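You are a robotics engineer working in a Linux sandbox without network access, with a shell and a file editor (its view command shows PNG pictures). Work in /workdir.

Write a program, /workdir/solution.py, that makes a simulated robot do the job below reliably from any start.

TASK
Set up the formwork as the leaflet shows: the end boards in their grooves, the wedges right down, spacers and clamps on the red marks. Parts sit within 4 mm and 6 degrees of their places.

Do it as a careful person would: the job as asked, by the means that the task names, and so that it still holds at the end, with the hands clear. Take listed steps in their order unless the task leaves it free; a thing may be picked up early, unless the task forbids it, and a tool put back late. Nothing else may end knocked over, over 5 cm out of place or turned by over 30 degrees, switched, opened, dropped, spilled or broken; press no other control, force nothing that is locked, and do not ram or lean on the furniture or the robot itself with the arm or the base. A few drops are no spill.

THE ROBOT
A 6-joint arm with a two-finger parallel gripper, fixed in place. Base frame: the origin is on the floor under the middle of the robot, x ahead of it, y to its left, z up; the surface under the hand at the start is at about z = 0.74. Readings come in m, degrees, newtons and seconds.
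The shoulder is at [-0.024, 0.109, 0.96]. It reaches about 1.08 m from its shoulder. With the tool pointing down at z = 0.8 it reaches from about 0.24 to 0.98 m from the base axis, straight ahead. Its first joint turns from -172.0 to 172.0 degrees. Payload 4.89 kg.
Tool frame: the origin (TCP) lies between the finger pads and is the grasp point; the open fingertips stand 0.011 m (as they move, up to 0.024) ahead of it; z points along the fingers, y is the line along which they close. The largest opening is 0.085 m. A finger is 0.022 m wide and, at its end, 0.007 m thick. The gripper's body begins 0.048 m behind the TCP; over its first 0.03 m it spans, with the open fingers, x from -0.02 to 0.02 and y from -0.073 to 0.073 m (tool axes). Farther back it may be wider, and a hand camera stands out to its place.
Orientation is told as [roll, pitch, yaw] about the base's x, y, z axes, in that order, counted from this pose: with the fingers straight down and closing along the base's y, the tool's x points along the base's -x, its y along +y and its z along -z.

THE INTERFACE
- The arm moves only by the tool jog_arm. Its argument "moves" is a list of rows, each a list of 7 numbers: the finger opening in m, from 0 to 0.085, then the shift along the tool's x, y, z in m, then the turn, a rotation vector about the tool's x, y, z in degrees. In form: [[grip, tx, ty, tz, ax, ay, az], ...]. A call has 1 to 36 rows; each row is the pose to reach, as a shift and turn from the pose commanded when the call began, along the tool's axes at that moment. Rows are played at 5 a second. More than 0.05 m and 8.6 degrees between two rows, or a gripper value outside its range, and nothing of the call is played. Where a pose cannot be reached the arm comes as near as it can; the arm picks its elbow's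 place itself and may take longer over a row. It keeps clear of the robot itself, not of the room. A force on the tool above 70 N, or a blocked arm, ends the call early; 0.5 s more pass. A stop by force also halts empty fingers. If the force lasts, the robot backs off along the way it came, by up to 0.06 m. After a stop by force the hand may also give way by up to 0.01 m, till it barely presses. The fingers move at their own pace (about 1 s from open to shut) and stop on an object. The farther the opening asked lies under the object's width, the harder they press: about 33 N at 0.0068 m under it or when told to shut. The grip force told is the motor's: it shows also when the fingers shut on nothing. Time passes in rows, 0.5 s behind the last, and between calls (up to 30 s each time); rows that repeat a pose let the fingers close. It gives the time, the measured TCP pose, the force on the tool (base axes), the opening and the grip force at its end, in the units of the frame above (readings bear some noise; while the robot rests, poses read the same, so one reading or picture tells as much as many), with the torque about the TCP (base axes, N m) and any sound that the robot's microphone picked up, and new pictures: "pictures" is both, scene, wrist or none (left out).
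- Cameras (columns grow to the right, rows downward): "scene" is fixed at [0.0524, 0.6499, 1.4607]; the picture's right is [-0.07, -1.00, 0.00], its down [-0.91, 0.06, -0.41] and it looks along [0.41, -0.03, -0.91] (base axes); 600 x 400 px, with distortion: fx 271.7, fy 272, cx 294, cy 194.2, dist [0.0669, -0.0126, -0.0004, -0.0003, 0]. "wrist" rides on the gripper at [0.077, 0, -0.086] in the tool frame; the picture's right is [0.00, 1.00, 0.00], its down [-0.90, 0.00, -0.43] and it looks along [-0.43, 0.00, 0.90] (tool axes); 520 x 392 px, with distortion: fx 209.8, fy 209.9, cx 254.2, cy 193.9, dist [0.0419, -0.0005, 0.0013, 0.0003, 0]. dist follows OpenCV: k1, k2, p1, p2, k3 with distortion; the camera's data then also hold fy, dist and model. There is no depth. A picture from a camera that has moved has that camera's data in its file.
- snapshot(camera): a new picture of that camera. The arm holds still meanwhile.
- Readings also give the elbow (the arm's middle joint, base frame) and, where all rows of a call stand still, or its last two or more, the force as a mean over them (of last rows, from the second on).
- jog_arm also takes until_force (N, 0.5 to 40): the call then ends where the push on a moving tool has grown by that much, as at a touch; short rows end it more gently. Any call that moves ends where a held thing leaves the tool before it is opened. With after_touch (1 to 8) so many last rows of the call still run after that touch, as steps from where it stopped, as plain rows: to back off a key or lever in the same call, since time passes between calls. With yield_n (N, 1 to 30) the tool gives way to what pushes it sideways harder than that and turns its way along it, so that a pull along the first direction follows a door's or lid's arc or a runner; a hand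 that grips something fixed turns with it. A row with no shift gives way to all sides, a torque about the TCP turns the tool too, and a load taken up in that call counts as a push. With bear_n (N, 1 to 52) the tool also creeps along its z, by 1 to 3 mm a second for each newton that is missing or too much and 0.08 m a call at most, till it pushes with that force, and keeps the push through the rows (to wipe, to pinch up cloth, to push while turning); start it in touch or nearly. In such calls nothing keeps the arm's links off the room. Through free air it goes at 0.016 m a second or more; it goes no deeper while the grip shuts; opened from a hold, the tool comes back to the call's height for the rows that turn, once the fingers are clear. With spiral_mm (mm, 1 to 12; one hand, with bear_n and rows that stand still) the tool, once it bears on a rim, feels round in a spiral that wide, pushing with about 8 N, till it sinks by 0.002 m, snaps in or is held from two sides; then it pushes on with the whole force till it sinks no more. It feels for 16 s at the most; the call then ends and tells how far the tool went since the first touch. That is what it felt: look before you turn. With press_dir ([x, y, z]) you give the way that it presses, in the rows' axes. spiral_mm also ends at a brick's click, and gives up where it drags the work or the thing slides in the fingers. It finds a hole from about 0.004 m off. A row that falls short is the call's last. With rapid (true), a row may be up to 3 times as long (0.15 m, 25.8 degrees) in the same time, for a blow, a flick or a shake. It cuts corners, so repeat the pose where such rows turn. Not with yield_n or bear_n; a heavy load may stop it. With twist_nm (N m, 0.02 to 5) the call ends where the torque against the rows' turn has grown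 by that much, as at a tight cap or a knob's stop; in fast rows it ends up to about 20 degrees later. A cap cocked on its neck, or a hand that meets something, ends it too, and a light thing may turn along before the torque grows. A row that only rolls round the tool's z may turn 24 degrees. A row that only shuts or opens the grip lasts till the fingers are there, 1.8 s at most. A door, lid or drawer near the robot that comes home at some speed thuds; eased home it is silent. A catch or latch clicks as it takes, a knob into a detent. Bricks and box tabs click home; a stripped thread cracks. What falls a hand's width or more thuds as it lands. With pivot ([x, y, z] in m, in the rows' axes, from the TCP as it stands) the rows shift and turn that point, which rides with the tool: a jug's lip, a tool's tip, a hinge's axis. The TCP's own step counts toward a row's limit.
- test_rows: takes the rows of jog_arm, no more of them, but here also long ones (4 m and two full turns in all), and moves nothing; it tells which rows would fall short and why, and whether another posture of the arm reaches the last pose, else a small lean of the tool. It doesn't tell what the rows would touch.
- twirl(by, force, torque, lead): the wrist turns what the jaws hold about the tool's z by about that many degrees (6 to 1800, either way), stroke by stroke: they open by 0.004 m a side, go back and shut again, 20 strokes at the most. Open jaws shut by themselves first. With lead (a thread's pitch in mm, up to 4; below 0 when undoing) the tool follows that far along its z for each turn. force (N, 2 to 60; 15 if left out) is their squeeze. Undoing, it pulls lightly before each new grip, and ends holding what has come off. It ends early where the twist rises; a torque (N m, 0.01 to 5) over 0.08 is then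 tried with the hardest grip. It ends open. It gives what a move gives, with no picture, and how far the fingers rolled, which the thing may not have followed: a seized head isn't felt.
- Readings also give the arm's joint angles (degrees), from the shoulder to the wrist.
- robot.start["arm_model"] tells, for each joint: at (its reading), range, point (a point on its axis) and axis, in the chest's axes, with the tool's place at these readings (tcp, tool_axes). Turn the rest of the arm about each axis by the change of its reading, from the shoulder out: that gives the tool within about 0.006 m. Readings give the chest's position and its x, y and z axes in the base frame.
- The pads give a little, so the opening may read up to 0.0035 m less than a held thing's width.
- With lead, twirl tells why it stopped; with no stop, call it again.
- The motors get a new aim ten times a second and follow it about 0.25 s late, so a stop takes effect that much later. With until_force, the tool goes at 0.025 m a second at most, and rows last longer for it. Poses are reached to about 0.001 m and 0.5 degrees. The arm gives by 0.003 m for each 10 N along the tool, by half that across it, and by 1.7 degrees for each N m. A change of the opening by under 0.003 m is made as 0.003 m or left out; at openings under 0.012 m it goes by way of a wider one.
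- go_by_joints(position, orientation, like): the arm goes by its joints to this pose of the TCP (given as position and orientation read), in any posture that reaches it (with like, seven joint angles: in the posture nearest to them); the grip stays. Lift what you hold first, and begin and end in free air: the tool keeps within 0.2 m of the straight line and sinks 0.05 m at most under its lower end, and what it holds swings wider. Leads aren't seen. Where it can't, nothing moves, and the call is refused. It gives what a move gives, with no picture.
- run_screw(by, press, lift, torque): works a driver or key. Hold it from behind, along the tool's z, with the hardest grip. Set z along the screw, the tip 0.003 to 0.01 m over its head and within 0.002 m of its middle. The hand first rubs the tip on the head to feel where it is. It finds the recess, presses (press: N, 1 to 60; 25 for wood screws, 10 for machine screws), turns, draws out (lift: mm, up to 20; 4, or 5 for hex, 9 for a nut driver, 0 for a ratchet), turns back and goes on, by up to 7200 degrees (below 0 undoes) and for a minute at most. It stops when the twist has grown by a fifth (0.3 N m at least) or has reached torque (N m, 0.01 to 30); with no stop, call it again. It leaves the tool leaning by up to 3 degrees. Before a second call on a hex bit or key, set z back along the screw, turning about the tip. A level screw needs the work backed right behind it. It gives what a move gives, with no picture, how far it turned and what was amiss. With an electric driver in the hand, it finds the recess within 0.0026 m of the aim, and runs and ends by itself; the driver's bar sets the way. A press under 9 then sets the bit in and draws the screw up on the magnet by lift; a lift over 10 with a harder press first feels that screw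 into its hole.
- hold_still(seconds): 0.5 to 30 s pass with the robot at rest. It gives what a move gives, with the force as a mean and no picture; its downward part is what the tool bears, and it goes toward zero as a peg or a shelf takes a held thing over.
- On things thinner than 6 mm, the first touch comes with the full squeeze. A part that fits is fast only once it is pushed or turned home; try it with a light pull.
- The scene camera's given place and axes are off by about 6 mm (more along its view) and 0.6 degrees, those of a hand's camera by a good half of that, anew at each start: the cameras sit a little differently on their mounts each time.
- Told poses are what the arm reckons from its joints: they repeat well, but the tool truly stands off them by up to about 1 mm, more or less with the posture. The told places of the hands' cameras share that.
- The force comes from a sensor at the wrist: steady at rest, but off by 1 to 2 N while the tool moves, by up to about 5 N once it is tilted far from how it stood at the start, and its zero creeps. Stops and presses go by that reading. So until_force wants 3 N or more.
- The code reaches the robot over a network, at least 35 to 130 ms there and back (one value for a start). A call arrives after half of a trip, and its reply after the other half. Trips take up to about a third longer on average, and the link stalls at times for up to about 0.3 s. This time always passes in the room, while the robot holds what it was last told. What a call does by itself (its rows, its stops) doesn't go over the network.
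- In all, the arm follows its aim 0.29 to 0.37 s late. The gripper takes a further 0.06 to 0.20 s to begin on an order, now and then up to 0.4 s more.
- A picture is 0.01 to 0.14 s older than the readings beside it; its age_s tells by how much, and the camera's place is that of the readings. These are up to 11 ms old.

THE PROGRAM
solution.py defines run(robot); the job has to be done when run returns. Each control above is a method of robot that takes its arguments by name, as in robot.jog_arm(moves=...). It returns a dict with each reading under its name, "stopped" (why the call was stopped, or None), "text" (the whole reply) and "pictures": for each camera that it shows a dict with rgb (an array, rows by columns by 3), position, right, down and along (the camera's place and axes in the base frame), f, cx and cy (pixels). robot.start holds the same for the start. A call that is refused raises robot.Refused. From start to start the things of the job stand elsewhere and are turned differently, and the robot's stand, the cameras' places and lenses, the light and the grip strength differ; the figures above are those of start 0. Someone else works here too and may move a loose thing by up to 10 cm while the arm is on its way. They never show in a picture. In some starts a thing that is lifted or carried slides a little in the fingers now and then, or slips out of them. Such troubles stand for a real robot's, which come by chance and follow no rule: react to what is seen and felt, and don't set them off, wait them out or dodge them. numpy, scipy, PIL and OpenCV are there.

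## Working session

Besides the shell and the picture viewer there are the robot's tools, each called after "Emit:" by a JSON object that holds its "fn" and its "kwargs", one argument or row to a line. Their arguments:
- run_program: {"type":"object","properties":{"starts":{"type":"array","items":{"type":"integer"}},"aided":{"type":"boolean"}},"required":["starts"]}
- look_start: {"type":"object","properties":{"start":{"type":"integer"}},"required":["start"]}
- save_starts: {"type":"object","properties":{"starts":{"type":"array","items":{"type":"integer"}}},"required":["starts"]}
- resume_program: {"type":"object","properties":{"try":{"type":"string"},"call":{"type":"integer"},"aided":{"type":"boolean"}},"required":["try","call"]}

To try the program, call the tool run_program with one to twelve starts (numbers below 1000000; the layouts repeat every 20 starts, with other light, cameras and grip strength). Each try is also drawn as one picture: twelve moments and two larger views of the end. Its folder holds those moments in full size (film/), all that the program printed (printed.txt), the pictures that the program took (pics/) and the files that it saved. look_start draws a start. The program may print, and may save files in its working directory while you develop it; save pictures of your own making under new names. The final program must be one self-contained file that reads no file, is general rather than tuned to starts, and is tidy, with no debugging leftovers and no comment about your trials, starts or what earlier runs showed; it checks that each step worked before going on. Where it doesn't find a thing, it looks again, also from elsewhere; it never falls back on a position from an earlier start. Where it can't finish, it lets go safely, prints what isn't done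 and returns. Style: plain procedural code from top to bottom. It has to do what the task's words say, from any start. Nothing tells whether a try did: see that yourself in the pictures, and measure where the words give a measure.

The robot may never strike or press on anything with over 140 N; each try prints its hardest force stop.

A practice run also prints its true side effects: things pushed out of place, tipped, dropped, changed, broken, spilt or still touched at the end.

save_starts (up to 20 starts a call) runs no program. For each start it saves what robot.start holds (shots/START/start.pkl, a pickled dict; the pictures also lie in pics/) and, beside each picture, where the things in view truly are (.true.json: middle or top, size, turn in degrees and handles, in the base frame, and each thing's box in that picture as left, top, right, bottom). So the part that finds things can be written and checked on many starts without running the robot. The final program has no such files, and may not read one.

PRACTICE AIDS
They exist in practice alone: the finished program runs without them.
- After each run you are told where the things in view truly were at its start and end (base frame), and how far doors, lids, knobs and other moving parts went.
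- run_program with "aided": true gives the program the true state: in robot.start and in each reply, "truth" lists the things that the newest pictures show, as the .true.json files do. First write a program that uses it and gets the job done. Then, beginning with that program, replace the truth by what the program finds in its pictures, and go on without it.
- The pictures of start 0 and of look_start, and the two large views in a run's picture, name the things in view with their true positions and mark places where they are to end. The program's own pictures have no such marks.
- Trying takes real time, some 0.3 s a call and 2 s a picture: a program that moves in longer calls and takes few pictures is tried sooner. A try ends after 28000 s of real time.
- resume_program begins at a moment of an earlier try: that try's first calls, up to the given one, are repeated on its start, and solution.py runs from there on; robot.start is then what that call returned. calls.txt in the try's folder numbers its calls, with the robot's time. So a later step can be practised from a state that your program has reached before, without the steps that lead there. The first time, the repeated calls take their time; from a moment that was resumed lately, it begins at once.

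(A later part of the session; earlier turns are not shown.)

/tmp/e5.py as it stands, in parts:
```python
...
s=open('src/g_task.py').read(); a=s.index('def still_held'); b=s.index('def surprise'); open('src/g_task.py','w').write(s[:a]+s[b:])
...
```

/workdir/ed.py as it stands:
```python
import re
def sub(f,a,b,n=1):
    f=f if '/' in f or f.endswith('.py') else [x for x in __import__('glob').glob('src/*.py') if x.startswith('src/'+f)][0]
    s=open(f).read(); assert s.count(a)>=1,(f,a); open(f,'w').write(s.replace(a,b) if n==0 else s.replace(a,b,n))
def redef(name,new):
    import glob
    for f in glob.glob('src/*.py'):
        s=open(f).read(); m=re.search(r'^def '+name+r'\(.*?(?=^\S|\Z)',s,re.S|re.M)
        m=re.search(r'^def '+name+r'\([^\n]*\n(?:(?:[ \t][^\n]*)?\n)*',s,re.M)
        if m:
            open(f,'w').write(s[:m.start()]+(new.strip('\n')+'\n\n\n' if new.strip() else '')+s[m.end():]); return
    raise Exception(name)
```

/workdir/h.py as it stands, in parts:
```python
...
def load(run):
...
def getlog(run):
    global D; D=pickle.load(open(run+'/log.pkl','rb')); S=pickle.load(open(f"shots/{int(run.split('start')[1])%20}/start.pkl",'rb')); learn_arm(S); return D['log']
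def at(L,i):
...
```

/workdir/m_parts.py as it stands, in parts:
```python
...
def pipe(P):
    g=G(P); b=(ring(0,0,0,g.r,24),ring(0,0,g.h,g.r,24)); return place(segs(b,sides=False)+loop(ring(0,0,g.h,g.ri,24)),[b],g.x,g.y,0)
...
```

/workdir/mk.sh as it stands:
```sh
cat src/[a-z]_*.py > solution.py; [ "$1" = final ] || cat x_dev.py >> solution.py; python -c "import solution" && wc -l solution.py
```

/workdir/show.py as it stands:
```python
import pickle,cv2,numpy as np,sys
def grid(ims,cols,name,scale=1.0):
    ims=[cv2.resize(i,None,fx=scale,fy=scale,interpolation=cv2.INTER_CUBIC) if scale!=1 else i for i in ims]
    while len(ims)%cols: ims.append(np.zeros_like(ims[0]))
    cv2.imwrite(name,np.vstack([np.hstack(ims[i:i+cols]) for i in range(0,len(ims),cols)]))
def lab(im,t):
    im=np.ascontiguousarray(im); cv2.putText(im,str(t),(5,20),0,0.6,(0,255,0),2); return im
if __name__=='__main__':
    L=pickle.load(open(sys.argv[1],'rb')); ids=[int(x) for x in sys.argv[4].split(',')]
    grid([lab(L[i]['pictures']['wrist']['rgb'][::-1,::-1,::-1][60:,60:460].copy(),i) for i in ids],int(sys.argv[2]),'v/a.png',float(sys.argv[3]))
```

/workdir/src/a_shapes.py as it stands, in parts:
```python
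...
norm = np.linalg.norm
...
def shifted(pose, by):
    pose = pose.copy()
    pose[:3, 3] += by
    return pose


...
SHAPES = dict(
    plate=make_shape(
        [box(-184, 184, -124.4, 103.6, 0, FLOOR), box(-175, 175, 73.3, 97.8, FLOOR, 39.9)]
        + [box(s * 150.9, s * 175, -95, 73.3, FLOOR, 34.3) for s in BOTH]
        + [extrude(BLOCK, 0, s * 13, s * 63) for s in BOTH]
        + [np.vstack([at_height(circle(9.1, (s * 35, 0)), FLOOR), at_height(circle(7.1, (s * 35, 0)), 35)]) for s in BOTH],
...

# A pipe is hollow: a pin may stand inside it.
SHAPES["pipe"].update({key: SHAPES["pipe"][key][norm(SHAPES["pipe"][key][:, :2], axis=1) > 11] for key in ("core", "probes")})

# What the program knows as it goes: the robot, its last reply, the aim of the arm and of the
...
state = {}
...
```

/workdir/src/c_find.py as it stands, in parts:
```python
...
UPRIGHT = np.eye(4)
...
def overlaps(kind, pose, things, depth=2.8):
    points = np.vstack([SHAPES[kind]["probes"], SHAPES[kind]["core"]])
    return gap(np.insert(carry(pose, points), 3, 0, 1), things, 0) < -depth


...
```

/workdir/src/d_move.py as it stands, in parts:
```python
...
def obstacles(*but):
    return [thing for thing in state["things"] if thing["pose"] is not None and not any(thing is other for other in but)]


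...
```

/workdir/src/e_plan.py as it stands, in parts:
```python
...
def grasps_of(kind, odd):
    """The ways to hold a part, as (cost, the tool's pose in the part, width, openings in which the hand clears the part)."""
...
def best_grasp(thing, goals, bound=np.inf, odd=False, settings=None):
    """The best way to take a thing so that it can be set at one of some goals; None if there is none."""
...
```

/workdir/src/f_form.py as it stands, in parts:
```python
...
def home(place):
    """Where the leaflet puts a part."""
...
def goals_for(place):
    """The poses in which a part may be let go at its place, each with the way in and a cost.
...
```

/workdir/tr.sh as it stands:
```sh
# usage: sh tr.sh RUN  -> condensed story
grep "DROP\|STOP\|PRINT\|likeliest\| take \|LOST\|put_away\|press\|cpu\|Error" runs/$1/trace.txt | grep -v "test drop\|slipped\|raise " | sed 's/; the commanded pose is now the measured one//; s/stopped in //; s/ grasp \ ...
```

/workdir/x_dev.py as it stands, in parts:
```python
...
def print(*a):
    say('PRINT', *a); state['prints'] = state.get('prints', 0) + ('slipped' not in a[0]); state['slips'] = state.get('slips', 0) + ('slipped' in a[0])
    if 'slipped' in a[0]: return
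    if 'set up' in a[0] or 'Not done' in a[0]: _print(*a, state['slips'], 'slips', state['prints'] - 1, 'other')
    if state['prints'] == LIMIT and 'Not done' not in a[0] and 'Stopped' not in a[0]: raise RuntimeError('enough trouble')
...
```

View /workdir/v/a.png

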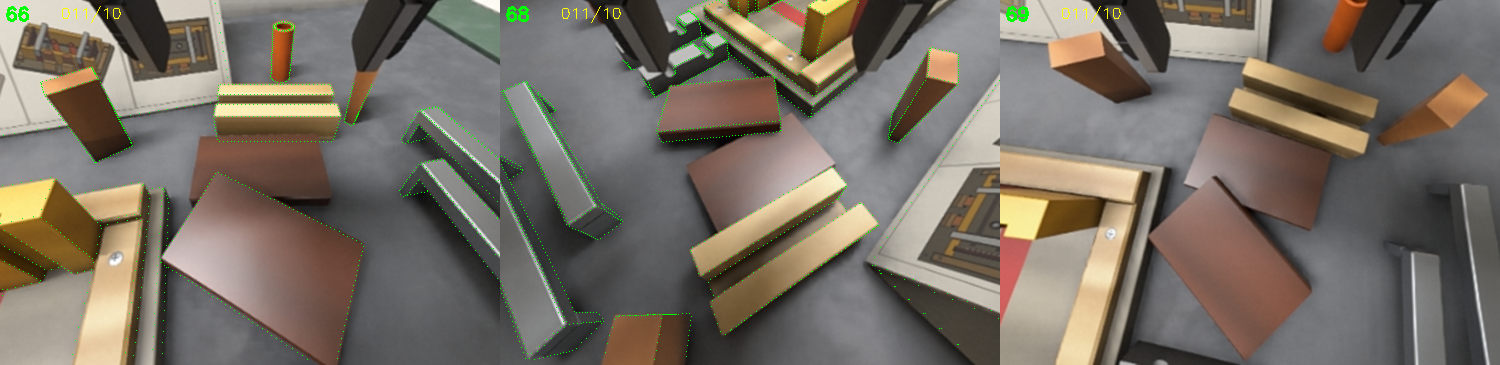

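```bash
cd /workdir && sed -i 's/^DROPS = .*/DROPS = 0/' x_dev.py && sh mk.sh
```

```text
1855 solution.py
```

Emit:
{"fn": "run_program", "kwargs": {
  "starts": [20,21,22,24,25,26,28,31,33,34,37,38],
  "aided": true
}}

```text
start 20: the program ran to its end; ended at 723 s after 260 calls; force stops 0; side effects: none; picture: runs/012_start20/film.png
truly, at the start (base frame, m): side board middle [0.273, 0.756, 0.775], turned 45.0 degrees; end board middle [0.61, 0.39, 0.775], turned 23.0 degrees; oak wedge middle [0.669, 0.561, 0.782], turned 147.0 degrees; bar spacer middle [0.455, 0.18, 0.753], turned 57.0 degrees; reinforcing bar middle [0.149, 0.889, 0.757], turned -52.0 degrees; duct pipe middle [0.554, 0.341, 0.775], turned 18.0 degrees; form clamp middle [0.687, 0.277, 0.761], turned -42.0 degrees; side board middle [0.344, 0.895, 0.775], turned 48.0 degrees; end board middle [0.645, 0.45, 0.775], turned 47.0 degrees; oak wedge middle [0.878, 0.571, 0.782], turned -133.0 degrees; bar spacer middle [0.469, 0.353, 0.753], turned -40.0 degrees; reinforcing bar middle [0.174, 0.856, 0.757], turned -52.0 degrees; duct pipe middle [0.738, 0.143, 0.775], turned 109.0 degrees; form clamp middle [0.741, 0.269, 0.761], turned -48.0 degrees
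truly, at the end (base frame, m): side board middle [0.475, 0.631, 0.796], turned -45.0 degrees; end board middle [0.342, 0.675, 0.796], turned -45.0 degrees; oak wedge middle [0.401, 0.502, 0.804], turned 135.0 degrees; bar spacer middle [0.49, 0.528, 0.774], turned 45.0 degrees; reinforcing bar middle [0.414, 0.569, 0.783], turned 45.0 degrees; duct pipe middle [0.554, 0.341, 0.775], turned 18.0 degrees; form clamp middle [0.687, 0.277, 0.761], turned -42.0 degrees; side board middle [0.386, 0.543, 0.796], turned 135.0 degrees; end board middle [0.519, 0.499, 0.796], turned 135.0 degrees; oak wedge middle [0.347, 0.557, 0.804], turned -45.0 degrees; bar spacer middle [0.372, 0.646, 0.774], turned 45.0 degrees; reinforcing bar middle [0.449, 0.604, 0.783], turned 45.0 degrees; leaflet middle [0.663, 0.779, 0.873], turned -42.0 degrees; bar rack middle [0.161, 0.873, 0.75], turned -52.0 degrees; wedge stand middle [0.742, 0.488, 0.758], turned -45.0 degrees
^^^^^^^^^^^^^^^^^^^^^^^^^^^^^^
RuntimeError: enough trouble

start 21: the program ran to its end; ended at 710 s after 267 calls; force stops 0; side effects: none; picture: runs/012_start21/film.png
truly, at the start (base frame, m): side board middle [0.599, 0.136, 0.775], turned 169.0 degrees; end board middle [0.551, -0.335, 0.775], turned 3.0 degrees; oak wedge middle [0.747, -0.252, 0.782], turned 30.0 degrees; bar spacer middle [0.367, -0.351, 0.753], turned -39.0 degrees; reinforcing bar middle [0.54, 0.362, 0.757], turned -75.0 degrees; duct pipe middle [0.811, -0.287, 0.775], turned 147.0 degrees; form clamp middle [0.63, -0.473, 0.761], turned -83.0 degrees; side board middle [0.641, 0.229, 0.775], turned 3.0 degrees; end board middle [0.68, -0.333, 0.775], turned -6.0 degrees; oak wedge middle [0.788,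 -0.431, 0.788], turned -95.0 degrees; bar spacer middle [0.491, -0.296, 0.753], turned -66.0 degrees; reinforcing bar middle [0.55, 0.322, 0.757], turned -75.0 degrees; duct pipe middle [0.422, -0.509, 0.775], turned -42.0 degrees; form clamp middle [0.663, -0.569, 0.761], turned -86.0 degrees; bar rack middle [0.545, 0.342, 0.75], turned -75.0 degrees; leaflet middle [0.944, 0.038, 0.873], turned -84.0 degrees
truly, at the end (base frame, m): side board middle [0.557, -0.089, 0.796], turned 90.0 degrees; end board middle [0.619, -0.214, 0.796], turned 90.0 degrees; oak wedge middle [0.539, -0.128, 0.804], turned 90.0 degrees; bar spacer middle [0.619, -0.176, 0.774], turned 0.0 degrees; reinforcing bar middle [0.594, -0.089, 0.783], turned -180.0 degrees; duct pipe middle [0.811, -0.287, 0.775], turned 147.0 degrees; form clamp middle [0.63, -0.473, 0.761], turned -83.0 degrees; side board middle [0.682, -0.09, 0.796], turned -90.0 degrees; end board middle [0.619, 0.036, 0.796], turned 90.0 degrees; oak wedge middle [0.539, -0.051, 0.804], turned -90.0 degrees; bar spacer middle [0.619, -0.006, 0.774], turned 0.0 degrees; reinforcing bar middle [0.644, -0.09, 0.783], turned -179.0 degrees; duct pipe middle [0.422, -0.509, 0.775], turned -42.0 degrees; form clamp middle [0.663, -0.569, 0.761], turned -86.0 degrees; leaflet middle [0.944, 0.038, 0.873], turned -84.0 degrees; wedge stand middle [0.791, -0.397, 0.758], turned -95.0 degrees
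^^^^^^^^^^^^^^^^^^^^^^^^^^^^^^
RuntimeError: enough trouble

start 22: the program ran to its end; ended at 806 s after 291 calls; force stops 0; side effects: none; picture: runs/012_start22/film.png
truly, at the start (base frame, m): side board middle [0.245, 0.725, 0.775], turned -132.0 degrees; end board middle [0.678, 0.395, 0.775], turned 48.0 degrees; oak wedge middle [0.622, 0.62, 0.782], turned -165.0 degrees; bar spacer middle [0.486, 0.282, 0.753], turned 177.0 degrees; reinforcing bar middle [0.061, 0.831, 0.757], turned -20.0 degrees; duct pipe middle [0.816, 0.549, 0.775], turned 17.0 degrees; form clamp middle [0.608, 0.295, 0.761], turned -47.0 degrees; side board middle [0.245, 0.846, 0.775], turned 47.0 degrees; end board middle [0.697, 0.434, 0.775], turned 54.0 degrees; oak wedge middle [0.769, 0.456, 0.788], turned -50.0 degrees; bar spacer middle [0.566, 0.377, 0.753], turned -5.0 degrees; reinforcing bar middle [0.099, 0.818, 0.757], turned -20.0 degrees; duct pipe middle [0.77, 0.307, 0.775], turned 125.0 degrees; form clamp middle [0.717, 0.153, 0.761], turned -5.0 degrees
truly, at the end (base frame, m): side board middle [0.475, 0.632, 0.796], turned -45.0 degrees; end board middle [0.342, 0.675, 0.796], turned 135.0 degrees; oak wedge middle [0.347, 0.557, 0.804], turned 135.0 degrees; bar spacer middle [0.493, 0.525, 0.774], turned -135.0 degrees; reinforcing bar middle [0.414, 0.569, 0.783], turned 45.0 degrees; duct pipe middle [0.816, 0.549, 0.775], turned 17.0 degrees; form clamp middle [0.608, 0.295, 0.761], turned -47.0 degrees; side board middle [0.387, 0.542, 0.796], turned 135.0 degrees; end board middle [0.519, 0.498, 0.796], turned 135.0 degrees; oak wedge middle [0.401, 0.503, 0.804], turned -45.0 degrees; bar spacer middle [0.37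, 0.648, 0.774], turned 45.0 degrees; reinforcing bar middle [0.449, 0.604, 0.783], turned 45.0 degrees; leaflet middle [0.609, 0.831, 0.873], turned -43.0 degrees; wedge stand middle [0.747, 0.482, 0.758], turned -50.0 degrees; bar rack middle [0.079, 0.825, 0.75], turned -19.0 degrees
^^^^^^^^^^^^^^^^^^^^^^^^^^^^^^
RuntimeError: enough trouble

start 24: the program ran to its end; ended at 697 s after 262 calls; force stops 0; side effects: none; picture: runs/012_start24/film.png
truly, at the start (base frame, m): side board middle [0.686, 0.375, 0.775], turned 176.0 degrees; end board middle [0.648, -0.135, 0.775], turned 7.0 degrees; oak wedge middle [0.861, -0.168, 0.782], turned -66.0 degrees; bar spacer middle [0.434, -0.141, 0.753], turned -139.0 degrees; reinforcing bar middle [0.555, 0.608, 0.757], turned -87.0 degrees; duct pipe middle [0.64, -0.353, 0.775], turned -173.0 degrees; form clamp middle [0.673, -0.25, 0.761], turned -91.0 degrees; side board middle [0.664, 0.459, 0.775], turned 5.0 degrees; end board middle [0.735, -0.123, 0.775], turned -9.0 degrees; oak wedge middle [0.799, -0.15, 0.788], turned -89.0 degrees; bar spacer middle [0.593, -0.077, 0.753], turned 103.0 degrees; reinforcing bar middle [0.557, 0.567, 0.757], turned -87.0 degrees; duct pipe middle [0.861, -0.23, 0.775], turned 173.0 degrees; form clamp middle [0.595, -0.299, 0.761], turned -88.0 degrees
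truly, at the end (base frame, m): side board middle [0.682, 0.16, 0.796], turned -90.0 degrees; end board middle [0.619, 0.035, 0.796], turned 90.0 degrees; oak wedge middle [0.539, 0.198, 0.804], turned -90.0 degrees; bar spacer middle [0.619, 0.246, 0.774], turned 180.0 degrees; reinforcing bar middle [0.594, 0.16, 0.783], turned 0.0 degrees; duct pipe middle [0.64, -0.353, 0.775], turned -173.0 degrees; form clamp middle [0.673, -0.25, 0.761], turned -91.0 degrees; side board middle [0.557, 0.16, 0.796], turned 90.0 degrees; end board middle [0.619, 0.285, 0.796], turned 90.0 degrees; oak wedge middle [0.539, 0.122, 0.804], turned -90.0 degrees; bar spacer middle [0.619, 0.074, 0.774], turned 180.0 degrees; reinforcing bar middle [0.644, 0.16, 0.783], turned 0.0 degrees; duct pipe middle [0.861, -0.23, 0.775], turned 173.0 degrees; form clamp middle [0.595, -0.299, 0.761], turned -88.0 degrees; leaflet middle [0.96, 0.158, 0.873], turned -87.0 degrees; wedge stand middle [0.798, -0.116, 0.758], turned -89.0 degrees
^^^^^^^^^^^^^^^^^^^^^^^^^^^^^^
RuntimeError: enough trouble

start 25: the program ran to its end; ended at 812 s after 279 calls; force stops 0; side effects: none; picture: runs/012_start25/film.png
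truly, at the start (base frame, m): side board middle [0.253, 0.564, 0.775], turned -130.0 degrees; end board middle [0.681, 0.318, 0.775], turned 35.0 degrees; oak wedge middle [0.668, 0.462, 0.782], turned -147.0 degrees; bar spacer middle [0.472, 0.15, 0.753], turned 149.0 degrees; reinforcing bar middle [0.1, 0.746, 0.757], turned -23.0 degrees; duct pipe middle [0.903, 0.268, 0.775], turned -93.0 degrees; form clamp middle [0.733, 0.137, 0.761], turned 152.0 degrees; side board middle [0.288, 0.729, 0.775], turned 57.0 degrees; end board middle [0.732, 0.345, 0.775], turned 51.0 degrees; oak wedge middle [0.82, 0.339, 0.788], turned -43.0 degrees; bar spacer middle [0.67, 0.237, 0.753], turned -68.0 degrees; reinforcing bar middle [0.138, 0.73, 0.757], turned -23.0 degrees; duct pipe middle [0.826, 0.25, 0.775], turned -135.0 degrees; form clamp middle [0.805, 0.065, 0.761], turned -67.0 degrees
truly, at the end (base frame, m): side board middle [0.422, 0.437, 0.796], turned 135.0 degrees; end board middle [0.377, 0.568, 0.796], turned 135.0 degrees; oak wedge middle [0.382, 0.45, 0.804], turned -45.0 degrees; bar spacer middle [0.525, 0.422, 0.774], turned -135.0 degrees; reinforcing bar middle [0.449, 0.463, 0.783], turned -135.0 degrees; side board middle [0.511, 0.525, 0.796], turned -45.0 degrees; end board middle [0.555, 0.392, 0.796], turned 135.0 degrees; oak wedge middle [0.436, 0.397, 0.804], turned -45.0 degrees; bar spacer middle [0.407, 0.539, 0.774], turned 45.0 degrees; reinforcing bar middle [0.484, 0.498, 0.783], turned -135.0 degrees; leaflet middle [0.744, 0.632, 0.873], turned -45.0 degrees; wedge stand middle [0.795, 0.362, 0.758], turned -43.0 degrees; bar rack middle [0.119, 0.738, 0.75], turned -24.0 degrees
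^^^^^^^^^^^^^^^^^^^^^^^^^^^^^^
RuntimeError: enough trouble

start 26: the program ran to its end; ended at 724 s after 268 calls; force stops 0; side effects: none; picture: runs/012_start26/film.png
truly, at the start (base frame, m): side board middle [0.397, 0.658, 0.775], turned 53.0 degrees; end board middle [0.731, 0.309, 0.775], turned 43.0 degrees; oak wedge middle [0.674, 0.545, 0.782], turned -17.0 degrees; bar spacer middle [0.656, 0.179, 0.753], turned -31.0 degrees; reinforcing bar middle [0.245, 0.828, 0.757], turned -34.0 degrees; duct pipe middle [0.474, 0.186, 0.775], turned -10.0 degrees; form clamp middle [0.782, 0.17, 0.761], turned -33.0 degrees; side board middle [0.349, 0.743, 0.775], turned 46.0 degrees; end board middle [0.83, 0.324, 0.775], turned 57.0 degrees; oak wedge middle [0.914, 0.35, 0.788], turned -41.0 degrees; bar spacer middle [0.678, 0.246, 0.753], turned -60.0 degrees; reinforcing bar middle [0.279, 0.805, 0.757], turned -34.0 degrees; duct pipe middle [0.953, 0.239, 0.775], turned -114.0 degrees; form clamp middle [0.813, 0.077, 0.761], turned -46.0 degrees
truly, at the end (base frame, m): side board middle [0.581, 0.525, 0.796], turned -45.0 degrees; end board middle [0.449, 0.569, 0.796], turned 136.0 degrees; oak wedge middle [0.507, 0.397, 0.804], turned -45.0 degrees; bar spacer middle [0.598, 0.419, 0.774], turned 45.0 degrees; reinforcing bar middle [0.52, 0.463, 0.783], turned -135.0 degrees; duct pipe middle [0.474, 0.186, 0.775], turned -10.0 degrees; form clamp middle [0.782, 0.17, 0.761], turned -33.0 degrees; side board middle [0.494, 0.436, 0.796], turned 135.0 degrees; end board middle [0.626, 0.392, 0.796], turned 136.0 degrees; oak wedge middle [0.453, 0.451, 0.804], turned 135.0 degrees; bar spacer middle [0.477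, 0.542, 0.774], turned 45.0 degrees; reinforcing bar middle [0.554, 0.498, 0.783], turned -135.0 degrees; duct pipe middle [0.953, 0.239, 0.775], turned -114.0 degrees; form clamp middle [0.813, 0.077, 0.761], turned -46.0 degrees; leaflet middle [0.777, 0.681, 0.873], turned -40.0 degrees; bar rack middle [0.262, 0.816, 0.75], turned -34.0 degrees
^^^^^^^^^^^^^^^^^^^^^^^^^^^^^^
RuntimeError: enough trouble

start 28: the program ran to its end; ended at 780 s after 291 calls; force stops 0; side effects: none; picture: runs/012_start28/film.png
truly, at the start (base frame, m): side board middle [0.39, 0.708, 0.775], turned -143.0 degrees; end board middle [0.699, 0.263, 0.775], turned 57.0 degrees; oak wedge middle [0.78, 0.421, 0.788], turned -44.0 degrees; bar spacer middle [0.43, 0.25, 0.753], turned 55.0 degrees; reinforcing bar middle [0.301, 0.926, 0.757], turned -57.0 degrees; duct pipe middle [0.659, 0.586, 0.775], turned 175.0 degrees; form clamp middle [0.847, 0.301, 0.761], turned -51.0 degrees; side board middle [0.351, 0.767, 0.775], turned 48.0 degrees; end board middle [0.738, 0.349, 0.775], turned 34.0 degrees; oak wedge middle [0.828, 0.374, 0.788], turned -44.0 degrees; bar spacer middle [0.588, 0.201, 0.753], turned -18.0 degrees; reinforcing bar middle [0.323, 0.891, 0.757], turned -57.0 degrees; duct pipe middle [0.718, 0.525, 0.775], turned -157.0 degrees; form clamp middle [0.645, 0.081, 0.761], turned -48.0 degrees
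truly, at the end (base frame, m): side board middle [0.458, 0.471, 0.796], turned 135.0 degrees; end board middle [0.591, 0.427, 0.796], turned 135.0 degrees; oak wedge middle [0.472, 0.432, 0.804], turned -45.0 degrees; bar spacer middle [0.44, 0.578, 0.774], turned 45.0 degrees; reinforcing bar middle [0.484, 0.499, 0.783], turned -135.0 degrees; duct pipe middle [0.659, 0.586, 0.775], turned 175.0 degrees; form clamp middle [0.847, 0.301, 0.761], turned -51.0 degrees; side board middle [0.546, 0.56, 0.796], turned -45.0 degrees; end board middle [0.413, 0.603, 0.796], turned 135.0 degrees; oak wedge middle [0.418, 0.486, 0.804], turned -45.0 degrees; bar spacer middle [0.561, 0.458, 0.774], turned 45.0 degrees; reinforcing bar middle [0.519, 0.534, 0.783], turned -135.0 degrees; duct pipe middle [0.718, 0.525, 0.775], turned -157.0 degrees; form clamp middle [0.645, 0.081, 0.761], turned -48.0 degrees; leaflet middle [0.763, 0.74, 0.873], turned -43.0 degrees; wedge stand middle [0.804, 0.398, 0.758], turned -44.0 degrees
^^^^^^^^^^^^^^^^^^^^^^^^^^^^^^
RuntimeError: enough trouble

start 31: the program ran to its end; ended at 718 s after 262 calls; force stops 0; side effects: none; picture: runs/012_start31/film.png
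truly, at the start (base frame, m): side board middle [0.586, 0.246, 0.775], turned 178.0 degrees; end board middle [0.655, -0.287, 0.775], turned -4.0 degrees; oak wedge middle [0.75, -0.179, 0.782], turned -24.0 degrees; bar spacer middle [0.417, -0.321, 0.753], turned 73.0 degrees; reinforcing bar middle [0.561, 0.416, 0.757], turned -82.0 degrees; duct pipe middle [0.425, -0.179, 0.775], turned 137.0 degrees; form clamp middle [0.639, -0.382, 0.761], turned -94.0 degrees; side board middle [0.661, 0.301, 0.775], turned -3.0 degrees; end board middle [0.704, -0.269, 0.775], turned 9.0 degrees; oak wedge middle [0.904, -0.261, 0.782], turned 55.0 degrees; bar spacer middle [0.591, -0.296, 0.753], turned -90.0 degrees; reinforcing bar middle [0.567, 0.375, 0.757], turned -82.0 degrees; duct pipe middle [0.806, -0.52, 0.775], turned 148.0 degrees; form clamp middle [0.482, -0.475, 0.761], turned 114.0 degrees
truly, at the end (base frame, m): side board middle [0.557, 0.011, 0.796], turned 90.0 degrees; end board middle [0.619, 0.136, 0.796], turned 90.0 degrees; oak wedge middle [0.539, -0.027, 0.804], turned 90.0 degrees; bar spacer middle [0.619, -0.076, 0.774], turned -180.0 degrees; reinforcing bar middle [0.595, 0.011, 0.783], turned -180.0 degrees; duct pipe middle [0.425, -0.179, 0.775], turned 137.0 degrees; form clamp middle [0.639, -0.382, 0.761], turned -94.0 degrees; side board middle [0.683, 0.01, 0.796], turned -90.0 degrees; end board middle [0.62, -0.114, 0.796], turned 90.0 degrees; oak wedge middle [0.539, 0.048, 0.804], turned 90.0 degrees; bar spacer middle [0.62, 0.098, 0.774], turned 0.0 degrees; reinforcing bar middle [0.644, 0.01, 0.783], turned 180.0 degrees; form clamp middle [0.482, -0.475, 0.761], turned 114.0 degrees; leaflet middle [0.957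, 0.017, 0.873], turned -91.0 degrees; bar rack middle [0.564, 0.396, 0.75], turned -82.0 degrees; wedge stand middle [0.77, -0.28, 0.758], turned -90.0 degrees
^^^^^^^^^^^^^^^^^^^^^^^^^^^^^^
RuntimeError: enough trouble

start 33: the program ran to its end; ended at 842 s after 298 calls; force stops 0; side effects: none; picture: runs/012_start33/film.png
truly, at the start (base frame, m): side board middle [0.595, 0.307, 0.775], turned 176.0 degrees; end board middle [0.587, -0.197, 0.775], turned 14.0 degrees; oak wedge middle [0.777, -0.168, 0.788], turned -105.0 degrees; bar spacer middle [0.357, -0.177, 0.753], turned -35.0 degrees; reinforcing bar middle [0.736, 0.498, 0.757], turned -99.0 degrees; duct pipe middle [0.842, -0.348, 0.775], turned -6.0 degrees; form clamp middle [0.634, -0.333, 0.761], turned -91.0 degrees; side board middle [0.61, 0.366, 0.775], turned 2.0 degrees; end board middle [0.653, -0.241, 0.775], turned -12.0 degrees; oak wedge middle [0.76, -0.234, 0.788], turned -105.0 degrees; bar spacer middle [0.474, -0.187, 0.753], turned 125.0 degrees; reinforcing bar middle [0.73, 0.458, 0.757], turned -99.0 degrees; duct pipe middle [0.821, 0.003, 0.775], turned -126.0 degrees; form clamp middle [0.581, -0.438, 0.761], turned -108.0 degrees
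truly, at the end (base frame, m): side board middle [0.557, 0.06, 0.796], turned 90.0 degrees; end board middle [0.619, -0.064, 0.796], turned 90.0 degrees; oak wedge middle [0.539, 0.022, 0.804], turned -90.0 degrees; bar spacer middle [0.619, 0.146, 0.774], turned 0.0 degrees; reinforcing bar middle [0.594, 0.06, 0.783], turned 180.0 degrees; duct pipe middle [0.842, -0.348, 0.775], turned -6.0 degrees; form clamp middle [0.634, -0.333, 0.761], turned -91.0 degrees; side board middle [0.683, 0.061, 0.796], turned -90.0 degrees; end board middle [0.62, 0.185, 0.796], turned 90.0 degrees; oak wedge middle [0.539, 0.098, 0.804], turned -90.0 degrees; bar spacer middle [0.619, -0.026, 0.774], turned -180.0 degrees; reinforcing bar middle [0.644, 0.06, 0.783], turned 180.0 degrees; duct pipe middle [0.821, 0.003, 0.775], turned -126.0 degrees; form clamp middle [0.581, -0.438, 0.761], turned -108.0 degrees; leaflet middle [0.958, 0.035, 0.873], turned -90.0 degrees; wedge stand middle [0.768, -0.201, 0.758], turned -105.0 degrees
^^^^^^^^^^^^^^^^^^^^^^^^^^^^^^
RuntimeError: enough trouble

start 34: the program ran to its end; ended at 707 s after 261 calls; force stops 0; side effects: none; picture: runs/012_start34/film.png
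truly, at the start (base frame, m): side board middle [0.294, 0.635, 0.775], turned 43.0 degrees; end board middle [0.674, 0.32, 0.775], turned 52.0 degrees; oak wedge middle [0.616, 0.551, 0.782], turned 90.0 degrees; bar spacer middle [0.509, 0.187, 0.753], turned 106.0 degrees; reinforcing bar middle [0.205, 0.826, 0.757], turned -65.0 degrees; duct pipe middle [0.857, 0.527, 0.775], turned 126.0 degrees; form clamp middle [0.735, 0.198, 0.761], turned -45.0 degrees; side board middle [0.224, 0.679, 0.775], turned 47.0 degrees; end board middle [0.699, 0.359, 0.775], turned 53.0 degrees; oak wedge middle [0.794, 0.184, 0.782], turned 177.0 degrees; bar spacer middle [0.64, 0.267, 0.753], turned -62.0 degrees; reinforcing bar middle [0.223, 0.789, 0.757], turned -65.0 degrees; duct pipe middle [0.682, 0.509, 0.775], turned -117.0 degrees; form clamp middle [0.669, 0.03, 0.761], turned 111.0 degrees
truly, at the end (base frame, m): side board middle [0.511, 0.525, 0.796], turned -45.0 degrees; end board middle [0.554, 0.392, 0.796], turned 135.0 degrees; oak wedge middle [0.436, 0.397, 0.804], turned 135.0 degrees; bar spacer middle [0.406, 0.542, 0.774], turned -135.0 degrees; reinforcing bar middle [0.449, 0.463, 0.783], turned -135.0 degrees; form clamp middle [0.735, 0.198, 0.761], turned -45.0 degrees; side board middle [0.422, 0.436, 0.796], turned 135.0 degrees; end board middle [0.378, 0.569, 0.796], turned 135.0 degrees; oak wedge middle [0.383, 0.45, 0.804], turned 135.0 degrees; bar spacer middle [0.527, 0.42, 0.774], turned 45.0 degrees; reinforcing bar middle [0.484, 0.499, 0.783], turned -135.0 degrees; duct pipe middle [0.682, 0.509, 0.775], turned -117.0 degrees; form clamp middle [0.669, 0.03, 0.761], turned 111.0 degrees; leaflet middle [0.675, 0.753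, 0.873], turned -45.0 degrees; wedge stand middle [0.778, 0.382, 0.758], turned -45.0 degrees; bar rack middle [0.214, 0.808, 0.75], turned -65.0 degrees
^^^^^^^^^^^^^^^^^^^^^^^^^^^^^^
RuntimeError: enough trouble

start 37: the program ran to its end; ended at 761 s after 276 calls; force stops 0; side effects: none; picture: runs/012_start37/film.png
truly, at the start (base frame, m): side board middle [0.336, 0.759, 0.775], turned 41.0 degrees; end board middle [0.614, 0.341, 0.775], turned 39.0 degrees; oak wedge middle [0.664, 0.471, 0.782], turned 77.0 degrees; bar spacer middle [0.449, 0.226, 0.753], turned -150.0 degrees; reinforcing bar middle [0.217, 0.917, 0.757], turned -76.0 degrees; duct pipe middle [0.833, 0.367, 0.775], turned 0.0 degrees; form clamp middle [0.672, 0.222, 0.761], turned -50.0 degrees; side board middle [0.213, 0.725, 0.775], turned 41.0 degrees; end board middle [0.674, 0.373, 0.775], turned 41.0 degrees; oak wedge middle [0.683, 0.528, 0.782], turned -70.0 degrees; bar spacer middle [0.593, 0.297, 0.753], turned -42.0 degrees; reinforcing bar middle [0.227, 0.877, 0.757], turned -76.0 degrees; duct pipe middle [0.786, 0.331, 0.775], turned -158.0 degrees; form clamp middle [0.734, 0.122, 0.761], turned 0.0 degrees; wedge stand middle [0.742, 0.417, 0.758], turned -45.0 degrees
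truly, at the end (base frame, m): side board middle [0.475, 0.559, 0.796], turned -45.0 degrees; end board middle [0.343, 0.603, 0.796], turned 135.0 degrees; oak wedge middle [0.401, 0.432, 0.804], turned 135.0 degrees; bar spacer middle [0.491, 0.454, 0.774], turned -135.0 degrees; reinforcing bar middle [0.413, 0.497, 0.783], turned -135.0 degrees; form clamp middle [0.672, 0.222, 0.761], turned -50.0 degrees; side board middle [0.387, 0.471, 0.796], turned 135.0 degrees; end board middle [0.52, 0.427, 0.796], turned 135.0 degrees; oak wedge middle [0.347, 0.486, 0.804], turned -45.0 degrees; bar spacer middle [0.369, 0.577, 0.774], turned 45.0 degrees; reinforcing bar middle [0.448, 0.533, 0.783], turned -135.0 degrees; form clamp middle [0.734, 0.122, 0.761], turned 0.0 degrees; leaflet middle [0.679, 0.739, 0.873], turned -47.0 degrees; wedge stand middle [0.742, 0.417, 0.758], turned -45.0 degrees; bar rack middle [0.222, 0.896, 0.75], turned -77.0 degrees
^^^^^^^^^^^^^^^^^^^^^^^^^^^^^^
RuntimeError: enough trouble

start 38: the program ran to its end; ended at 711 s after 259 calls; force stops 0; side effects: none; picture: runs/012_start38/film.png
truly, at the start (base frame, m): side board middle [0.699, 0.375, 0.775], turned -175.0 degrees; end board middle [0.614, -0.085, 0.775], turned 9.0 degrees; oak wedge middle [0.772, 0.113, 0.782], turned -24.0 degrees; bar spacer middle [0.435, 0.045, 0.753], turned 63.0 degrees; reinforcing bar middle [0.581, 0.563, 0.757], turned -76.0 degrees; duct pipe middle [0.451, -0.056, 0.775], turned 60.0 degrees; form clamp middle [0.62, -0.225, 0.761], turned -93.0 degrees; side board middle [0.625, 0.435, 0.775], turned -3.0 degrees; end board middle [0.693, -0.108, 0.775], turned -29.0 degrees; oak wedge middle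 [0.87, -0.15, 0.782], turned 123.0 degrees; bar spacer middle [0.557, -0.091, 0.753], turned -103.0 degrees; reinforcing bar middle [0.591, 0.523, 0.757], turned -76.0 degrees; duct pipe middle [0.619, -0.416, 0.775], turned 21.0 degrees; form clamp middle [0.502, -0.317, 0.761], turned 61.0 degrees; wedge stand middle [0.77, -0.13, 0.758], turned -90.0 degrees
truly, at the end (base frame, m): side board middle [0.682, 0.161, 0.796], turned -90.0 degrees; end board middle [0.619, 0.035, 0.796], turned 90.0 degrees; oak wedge middle [0.539, 0.197, 0.804], turned -90.0 degrees; bar spacer middle [0.619, 0.073, 0.774], turned 0.0 degrees; reinforcing bar middle [0.594, 0.16, 0.783], turned 0.0 degrees; duct pipe middle [0.451, -0.056, 0.775], turned 60.0 degrees; form clamp middle [0.62, -0.225, 0.761], turned -93.0 degrees; side board middle [0.557, 0.16, 0.796], turned 90.0 degrees; end board middle [0.619, 0.285, 0.796], turned -90.0 degrees; oak wedge middle [0.539, 0.122, 0.804], turned 90.0 degrees; bar spacer middle [0.619, 0.243, 0.774], turned 0.0 degrees; reinforcing bar middle [0.643, 0.16, 0.783], turned 0.0 degrees; duct pipe middle [0.619, -0.416, 0.775], turned 21.0 degrees; form clamp middle [0.502, -0.317, 0.761], turned 61.0 degrees; leaflet middle [0.936, 0.103, 0.873], turned -93.0 degrees; bar rack middle [0.586, 0.543, 0.75], turned -76.0 degrees
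^^^^^^^^^^^^^^^^^^^^^^^^^^^^^^
RuntimeError: enough trouble
```

```bash
cd /workdir; tail -40 runs/012_start20/trace.txt | cut -c1-170 | head -24; for s in 20 21 22 24 25 26 28 31 33 34 37 38; do echo "== $s"; sh tr.sh 012_start$s | grep -v "pipe: " | head -12; done
```

```text
[722 c260 p82] === fill ('pipe', 1)
[722 c260 p82] PRINT pipe: it cannot be taken as it lies
[722 c260 p82] Traceback (most recent call last):
  File "solution.py", line 1751, in assemble
    fill(place)
    ~~~~^^^^^^^
  File "solution.py", line 1796, in g
    r = f(*a, **k)
  File "solution.py", line 1729, in fill
    raise Trouble("it cannot be taken as it lies")
<run_path>.Trouble: it cannot be taken as it lies

During handling of the above exception, another exception occurred:

Traceback (most recent call last):
  File "solution.py", line 1847, in run
    _run(Spy(robot))
    ~~~~^^^^^^^^^^^^
  File "solution.py", line 1766, in run
    assemble()
    ~~~~~~~~^^
  File "solution.py", line 1754, in assemble
    print(f"{NAMES[place[0]]}: {trouble}")
    ~~~~~^^^^^^^^^^^^^^^^^^^^^^^^^^^^^^^^^
== 20
RuntimeError: enough trouble
[722 p82] cpu 253 wall jog/snap [646. 115.]
== 21
RuntimeError: enough trouble
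[710 p83] cpu 238 wall jog/snap [638. 111.]
== 22
[287 p37] STOP row 6: the held thing left the tool [] 0.0004 [0.6, -0.6, 0]
[318 p42] likeliest 5 0.60 wedge [335 145 48] up[-0.0, -0.0, 1]
[353 p47] likeliest 5 0.66 wedge [335 146. 49. ] up[-0.0, -0.0, 1]
RuntimeError: enough trouble
[806 p95] cpu 261 wall jog/snap [694. 135.]
== 24
RuntimeError: enough trouble
[697 p82] cpu 240 wall jog/snap [627. 115.]
== 25
[131 p21] likeliest 5 0.58 wedge [349 150 48] up[0.0, -0.0, 1]
[168 p26] likeliest 5 0.63 wedge [349 150 48] up[0.0, -0.0, 1]
RuntimeError: enough trouble
[812 p92] cpu 270 wall jog/snap [699. 132.]
== 26
RuntimeError: enough trouble
[724 p82] cpu 234 wall jog/snap [651. 114.]
== 28
[119 p20] likeliest 4 0.71 bar [-431 149 16] up[0.0, 0.0, 1]
[139 p24] likeliest 4 0.72 bar [-431 149 16] up[0.0, 0.0, 1]
[139 p24] likeliest 4 0.61 rack [-411 145 10. ] up[0.0, 0.0, 1]
[160 p28] likeliest 4 0.67 rack [-411 145 9] up[0.0, 0.0, 1]
RuntimeError: enough trouble
[780 p94] cpu 271 wall jog/snap [682. 130.]
== 31
RuntimeError: enough trouble
[718 p82] cpu 230 wall jog/snap [651. 115.]
== 33
[161 p22] STOP row 4: the held thing left the tool [] 0 [0.4, -0.4, -0]
[191 p27] likeliest 5 0.77 side [-249 -30 34] up[-0.0, -0.0, -1]
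[238 p32] likeliest 5 0.78 side [-249. -30 34] up[-0.0, 0.0, 1]
RuntimeError: enough trouble
[842 p95] cpu 289 wall jog/snap [732. 134.]
== 34
RuntimeError: enough trouble
[707 p82] cpu 231 wall jog/snap [634. 111.]
== 37
[117 p17] STOP row 22: the held thing left the tool ['heard: thud'] 0 [0.3, 0.5, 0]
[149 p22] likeliest 5 0.74 side [1 60. 55] up[-0.0, 0.0, 1]
[196 p27] likeliest 5 0.74 side [1 59 55] up[-0.0, 0.0, 1]
RuntimeError: enough trouble
[761 p90] cpu 268 wall jog/snap [672. 121.]
== 38
RuntimeError: enough trouble
[711 p82] cpu 248 wall jog/snap [629. 118.]
```

```bash
cd /workdir && cat h.py | head -50; cat t5.py; cat > t23.py <<'E'
exec(open('h.py').read())
L=getlog('runs/012_start20'); at(L,len(L)-1)
P=[t for t in obstacles() if t['kind']=='pipe']
for t in P: print(t['pose'].round(2))
G=goals_for(('pipe',1))
print(len(grasps_of('pipe',False)),len(grasps_of('pipe',True)))
print(best_grasp(P[0],G,20))
E
python t23.py
```

```text
import pickle,json,time,glob,sys
for f in sorted(glob.glob('src/[a-z]_*.py')): exec(compile(open(f).read(),f,'exec'))
from show import grid,lab
np.set_printoptions(precision=2,suppress=True,linewidth=160)
NAMES={'side board':('side',180),'end board':('end',90),'oak wedge':('wedge',0),'bar spacer':('spacer',0),'reinforcing bar':('bar',90),'duct pipe':('pipe',0),'form clamp':('clamp',90),'wedge stand':('stand',0),'bar rack':('rack',90),'leaflet':('leaflet',0)}
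def tpose(t):
    k,dy=NAMES[t['name']]; c=np.array(t['centre'])*1000
    if k=='bar': return k,frame(c,(0,0,t['yaw']+dy))
    return k,frame((c[0],c[1],t['foot_top_z'][0]*1000),(0,0,t['yaw']+dy))
def truth_things(lists):
    out=[]
    for L in lists:
        for t in L or []:
            if t['name'] not in NAMES: continue
            k,T=tpose(t)
            if not any(o['kind']==k and norm(o['pose'][:2,3]-T[:2,3])<5 for o in out): out.append(dict(kind=k,pose=T,tilt=t['tilt'] if k!='bar' else 0,raw=t))
    return out
def load(run):
    D=pickle.load(open(run+'/log.pkl','rb'))
    n=int(run.split('start')[1])%20
    state.update(mount=np.eye(4),balls={},table=740.,things=[],grip=85.)
    S=pickle.load(open(f'shots/{n}/start.pkl','rb')); learn_arm(S)
    V=[make_view(d['pic'],d['tool'],d['opening']) for d in D['log']]
    plate=dict(kind='plate',pose=D['plate']); calibrate(plate,V[:5])
    state['plate']=plate; state['table']=plate['pose'][2,3]
    return V,plate,truth_things([d['truth'] for d in D['log']])
def draw(view,things,col=(0,255,0),scale=2,im=None,occl=True):
    if im is None: im=cv2.resize(view['image'].astype(np.uint8)[...,::-1],None,fx=scale,fy=scale,interpolation=cv2.INTER_CUBIC)
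    for t in things:
        if t['pose'] is None: continue
        _,px,_=edges_in(view,t['kind'],t['pose'],[o for o in things if o is not t and o['pose'] is not None] if occl else [])
        for p in (px+0.5)*scale-0.5: cv2.circle(im,tuple(int(round(x)) for x in p),0 if scale<3 else 1,col,-1)
    return im
RUNS=['runs/005_start15']+sorted(glob.glob('runs/006_*'))
def PL(n):
    p=pickle.load(open('plates.pkl','rb'))[n]; a=np.hstack([np.ravel(x) for x in p])
    return frame((a[1],a[2],740),(0,0,a[-1]))
def getlog(run):
    global D; D=pickle.load(open(run+'/log.pkl','rb')); S=pickle.load(open(f"shots/{int(run.split('start')[1])%20}/start.pkl",'rb')); learn_arm(S); return D['log']
def at(L,i):
    e=L[i]
    state['mount']=e['mount']
    if 'bias' not in e:
        b=reading_bias([make_view(x['pic'],x['tool'],x['opening']) for x in L[:5]]); print('bias',b)
        for x in L: x['tool']=shifted(x['tool'],b); x['bias']=b
    state['bias']=e['bias']; state.update(mount=e['mount'],table=e['table'],things=[dict(t) for t in e['things']],tool=e['tool'],aim=e['tool'],opening=e['opening'],held=e['held'] and dict(e['held']),grip=e.get('grip',85))
    state['plate']=state['things'][0] if state['things'] else None
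    return make_view(e['pic'],e['tool'],e['opening']) if e['camera']=='wrist' else make_view(e['pic'])
def tile(L,i,scale=2,crop=None,over=True,heldpose=None):
    v=at(L,i); im=cv2.resize(L[i]['pic']['rgb'][...,::-1],None,fx=scale,fy=scale,interpolation=cv2.INTER_CUBIC); h=state['held']
exec(open('h.py').read())
def scene_things(n):
    L=[json.load(open(f))['things'] for f in glob.glob(f'shots/{n}/pics/*.true.json')]
    TT=truth_things(L)
    for t in TT:
        t['place']=None
        if t['tilt']>10:
            c=np.array(t['raw']['centre'])*1000
            t['pose']=frame((*c[:2],740),(0,0,t['raw']['yaw']))@resting('wedge',FALLEN['wedge'][0 if c[2]<750 else 1])
    B=[t for t in TT if t['kind']=='bar']
    if len(B)==2 and not any(t['kind']=='rack' for t in TT):
        T=B[0]['pose'].copy(); T[:2,3]=(B[0]['pose'][:2,3]+B[1]['pose'][:2,3])/2; T[2,3]=740; TT.append(dict(kind='rack',pose=T,place=None))
    return TT
if __name__=='__main__':
  for n in map(int,sys.argv[1:]):
    S=pickle.load(open(f'shots/{n}/start.pkl','rb')); learn_arm(S)
    plate=dict(kind='plate',pose=PL(n),place=None)
    state.update(table=740.,plate=plate,held=None,things=[plate,dict(kind='wall',pose=PL(n),place=None)]+scene_things(n))
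    out=[]; t0=time.time()
    for place in STEPS:
        k=place[0]; G=goals_for(place); best=None
        C=[t for t in state['things'] if t['kind']==k and not t['place']]
        for t in C: best=best_grasp(t,G,best['cost'] if best else np.inf) or best
        if best:
            t=best['thing']; tool=t['pose']@best['turn']@best['grasp']; c,g=best_setting(k,inv(best['grasp']),best['width'],G,obstacles(t)); tp=g['pose']@best['grasp']
            old=t['pose']; t['pose']=None
            r=route(raised(tool,45),raised(shifted(tp,g['way']*g['hover']),30),best['width'],(k,inv(best['grasp'])))
            out.append(f"{k[:2]} {best['cost']:.0f}/{slant(tool):.0f}/{slant(tp):.0f}/{best['opening']-best['width']:.0f}"+('' if r else ' NOROUTE'))
        else:
            out.append(f'{k} NONE({len(C)})'); t=C[0] if C else dict(kind=k)
            if not C: state['things'].append(t)
        t.update(pose=home(place),place=place)
    print(n,'|'.join(out).replace('/16|','|'),f'{time.time()-t0:.0f}s',flush=True)
[[  0.52   0.85   0.   554.52]
 [ -0.85   0.52  -0.   340.83]
 [ -0.    -0.     1.   738.78]
 [  0.     0.     0.     1.  ]]
[[  0.52   0.85   0.   554.59]
 [ -0.85   0.52  -0.   340.81]
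 [ -0.    -0.     1.   738.77]
 [  0.     0.     0.     1.  ]]
54 144
None
```

```bash
cd /workdir && python - <<'E'
from ed import *
sub('a','''# A pipe is hollow: a pin may stand inside it.
SHAPES["pipe"].update({key: SHAPES["pipe"][key][norm(SHAPES["pipe"][key][:, :2], axis=1) > 11] for key in ("core", "probes")})
''','''# A pin may stand inside either end of a pipe.
SHAPES["pipe"].update({key: points[(norm(points[:, :2], axis=1) > 11) | (abs(points[:, 2] - 35) < 18)]
                       for key, points in SHAPES["pipe"].items() if key in ("core", "probes")})
''')
E
cat > t23.py <<'E'
exec(open('h.py').read())
L=getlog('runs/012_start20'); at(L,len(L)-1)
P=[t for t in obstacles() if t['kind']=='pipe']
print(overlaps('pipe',P[0]['pose'],[P[1]]), overlaps('pipe',home(('pipe',1)),[state['plate']]), len(SHAPES['pipe']['core']))
for k in NAMES_ if 0 else SHAPES: print(k,overlaps(k,shifted(UPRIGHT,(.1,.1,0)),[dict(kind=k,pose=UPRIGHT)]),end=' ')
E
python t23.py; grep -h "cpu\|END" runs/012_start2[01]/trace.txt | cut -c1-120 | head -12
```

```text
True False 277
plate True wall True leaflet False stand True rack True side True end True wedge True spacer True bar True pipe True clamp True [722 c260 p82] END ('side', 1) [0.2 0.7 0. ][-0.  -0.  -0.2]
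[722 c260 p82] END ('side', -1) [-1.  -0.6  0. ][-0.   0.   0.1]
[722 c260 p82] END ('end', 1) [-1.2  0.7  0.2][-0.1 -0.  -0.2]
[722 c260 p82] END ('end', -1) [-1.   0.5 -0.2][-0.1 -0.  -0.4]
[722 c260 p82] END ('wedge', 1) [ 0.4 -0.1  0. ][-0.  0.  0.]
[722 c260 p82] END ('wedge', -1) [-0.3 -0.2  0. ][0.  0.  0.1]
[722 c260 p82] END ('spacer', 1) [-0.8  2.  -0. ][ 0.  -0.  -0.3]
[722 c260 p82] END ('spacer', -1) [-0.4 -1.2  0. ][-0.   0.  -0.3]
[722 c260 p82] END ('bar', 1) [ 0.9 -1.4  0. ][ 0.  -0.1 -0.2]
[722 c260 p82] END ('bar', -1) [ 0.6 -0.5 -0. ][ 0.  -0.1 -0.1]
[722 c260 p82] cpu 253 wall jog/snap [646. 115.]
[710 c267 p83] END ('side', 1) [0.  0.8 0. ][-0.  -0.   0.1]
```

```bash
cd /workdir && cat > t24.py <<'E'
import pickle,json,glob,sys,numpy as np
for run in sys.argv[1:]:
    n=int(run.split('start')[1]); L=pickle.load(open(run+'/log.pkl','rb'))['log']
    S=[t for f in glob.glob(f'shots/{n%20}/pics/*.true.json') for t in json.load(open(f))['things']]
    out={}
    for i,e in enumerate(L):
        for t in e['truth'] or []:
            c=np.array(t['centre']); ds=[np.linalg.norm(c-s['centre']) for s in S if s['name']==t['name']]
            if ds and min(ds)>0.004 and c[2]<0.79 and np.linalg.norm(c[:2]-e['things'][0]['pose'][:2,3]/1000)>0.2:
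                out.setdefault((t['name'],tuple(c.round(2))),(i,round(min(ds)*1000)))
    print(run,[(k[0],v) for k,v in out.items()])
E
python t24.py runs/012_* runs/010_*
```

```text
runs/012_start20 []
runs/012_start21 []
runs/012_start22 [('oak wedge', (37, 4))]
runs/012_start24 []
runs/012_start25 []
runs/012_start26 []
runs/012_start28 []
runs/012_start31 []
runs/012_start33 [('side board', (22, 5))]
runs/012_start34 []
runs/012_start37 []
runs/012_start38 []
runs/010_start0 [('side board', (23, 6))]
runs/010_start12 [('side board', (17, 48)), ('side board', (23, 8))]
runs/010_start15 []
runs/010_start16 [('oak wedge', (43, 765)), ('oak wedge', (44, 765)), ('bar spacer', (50, 53))]
runs/010_start3 []
runs/010_start9 []
```

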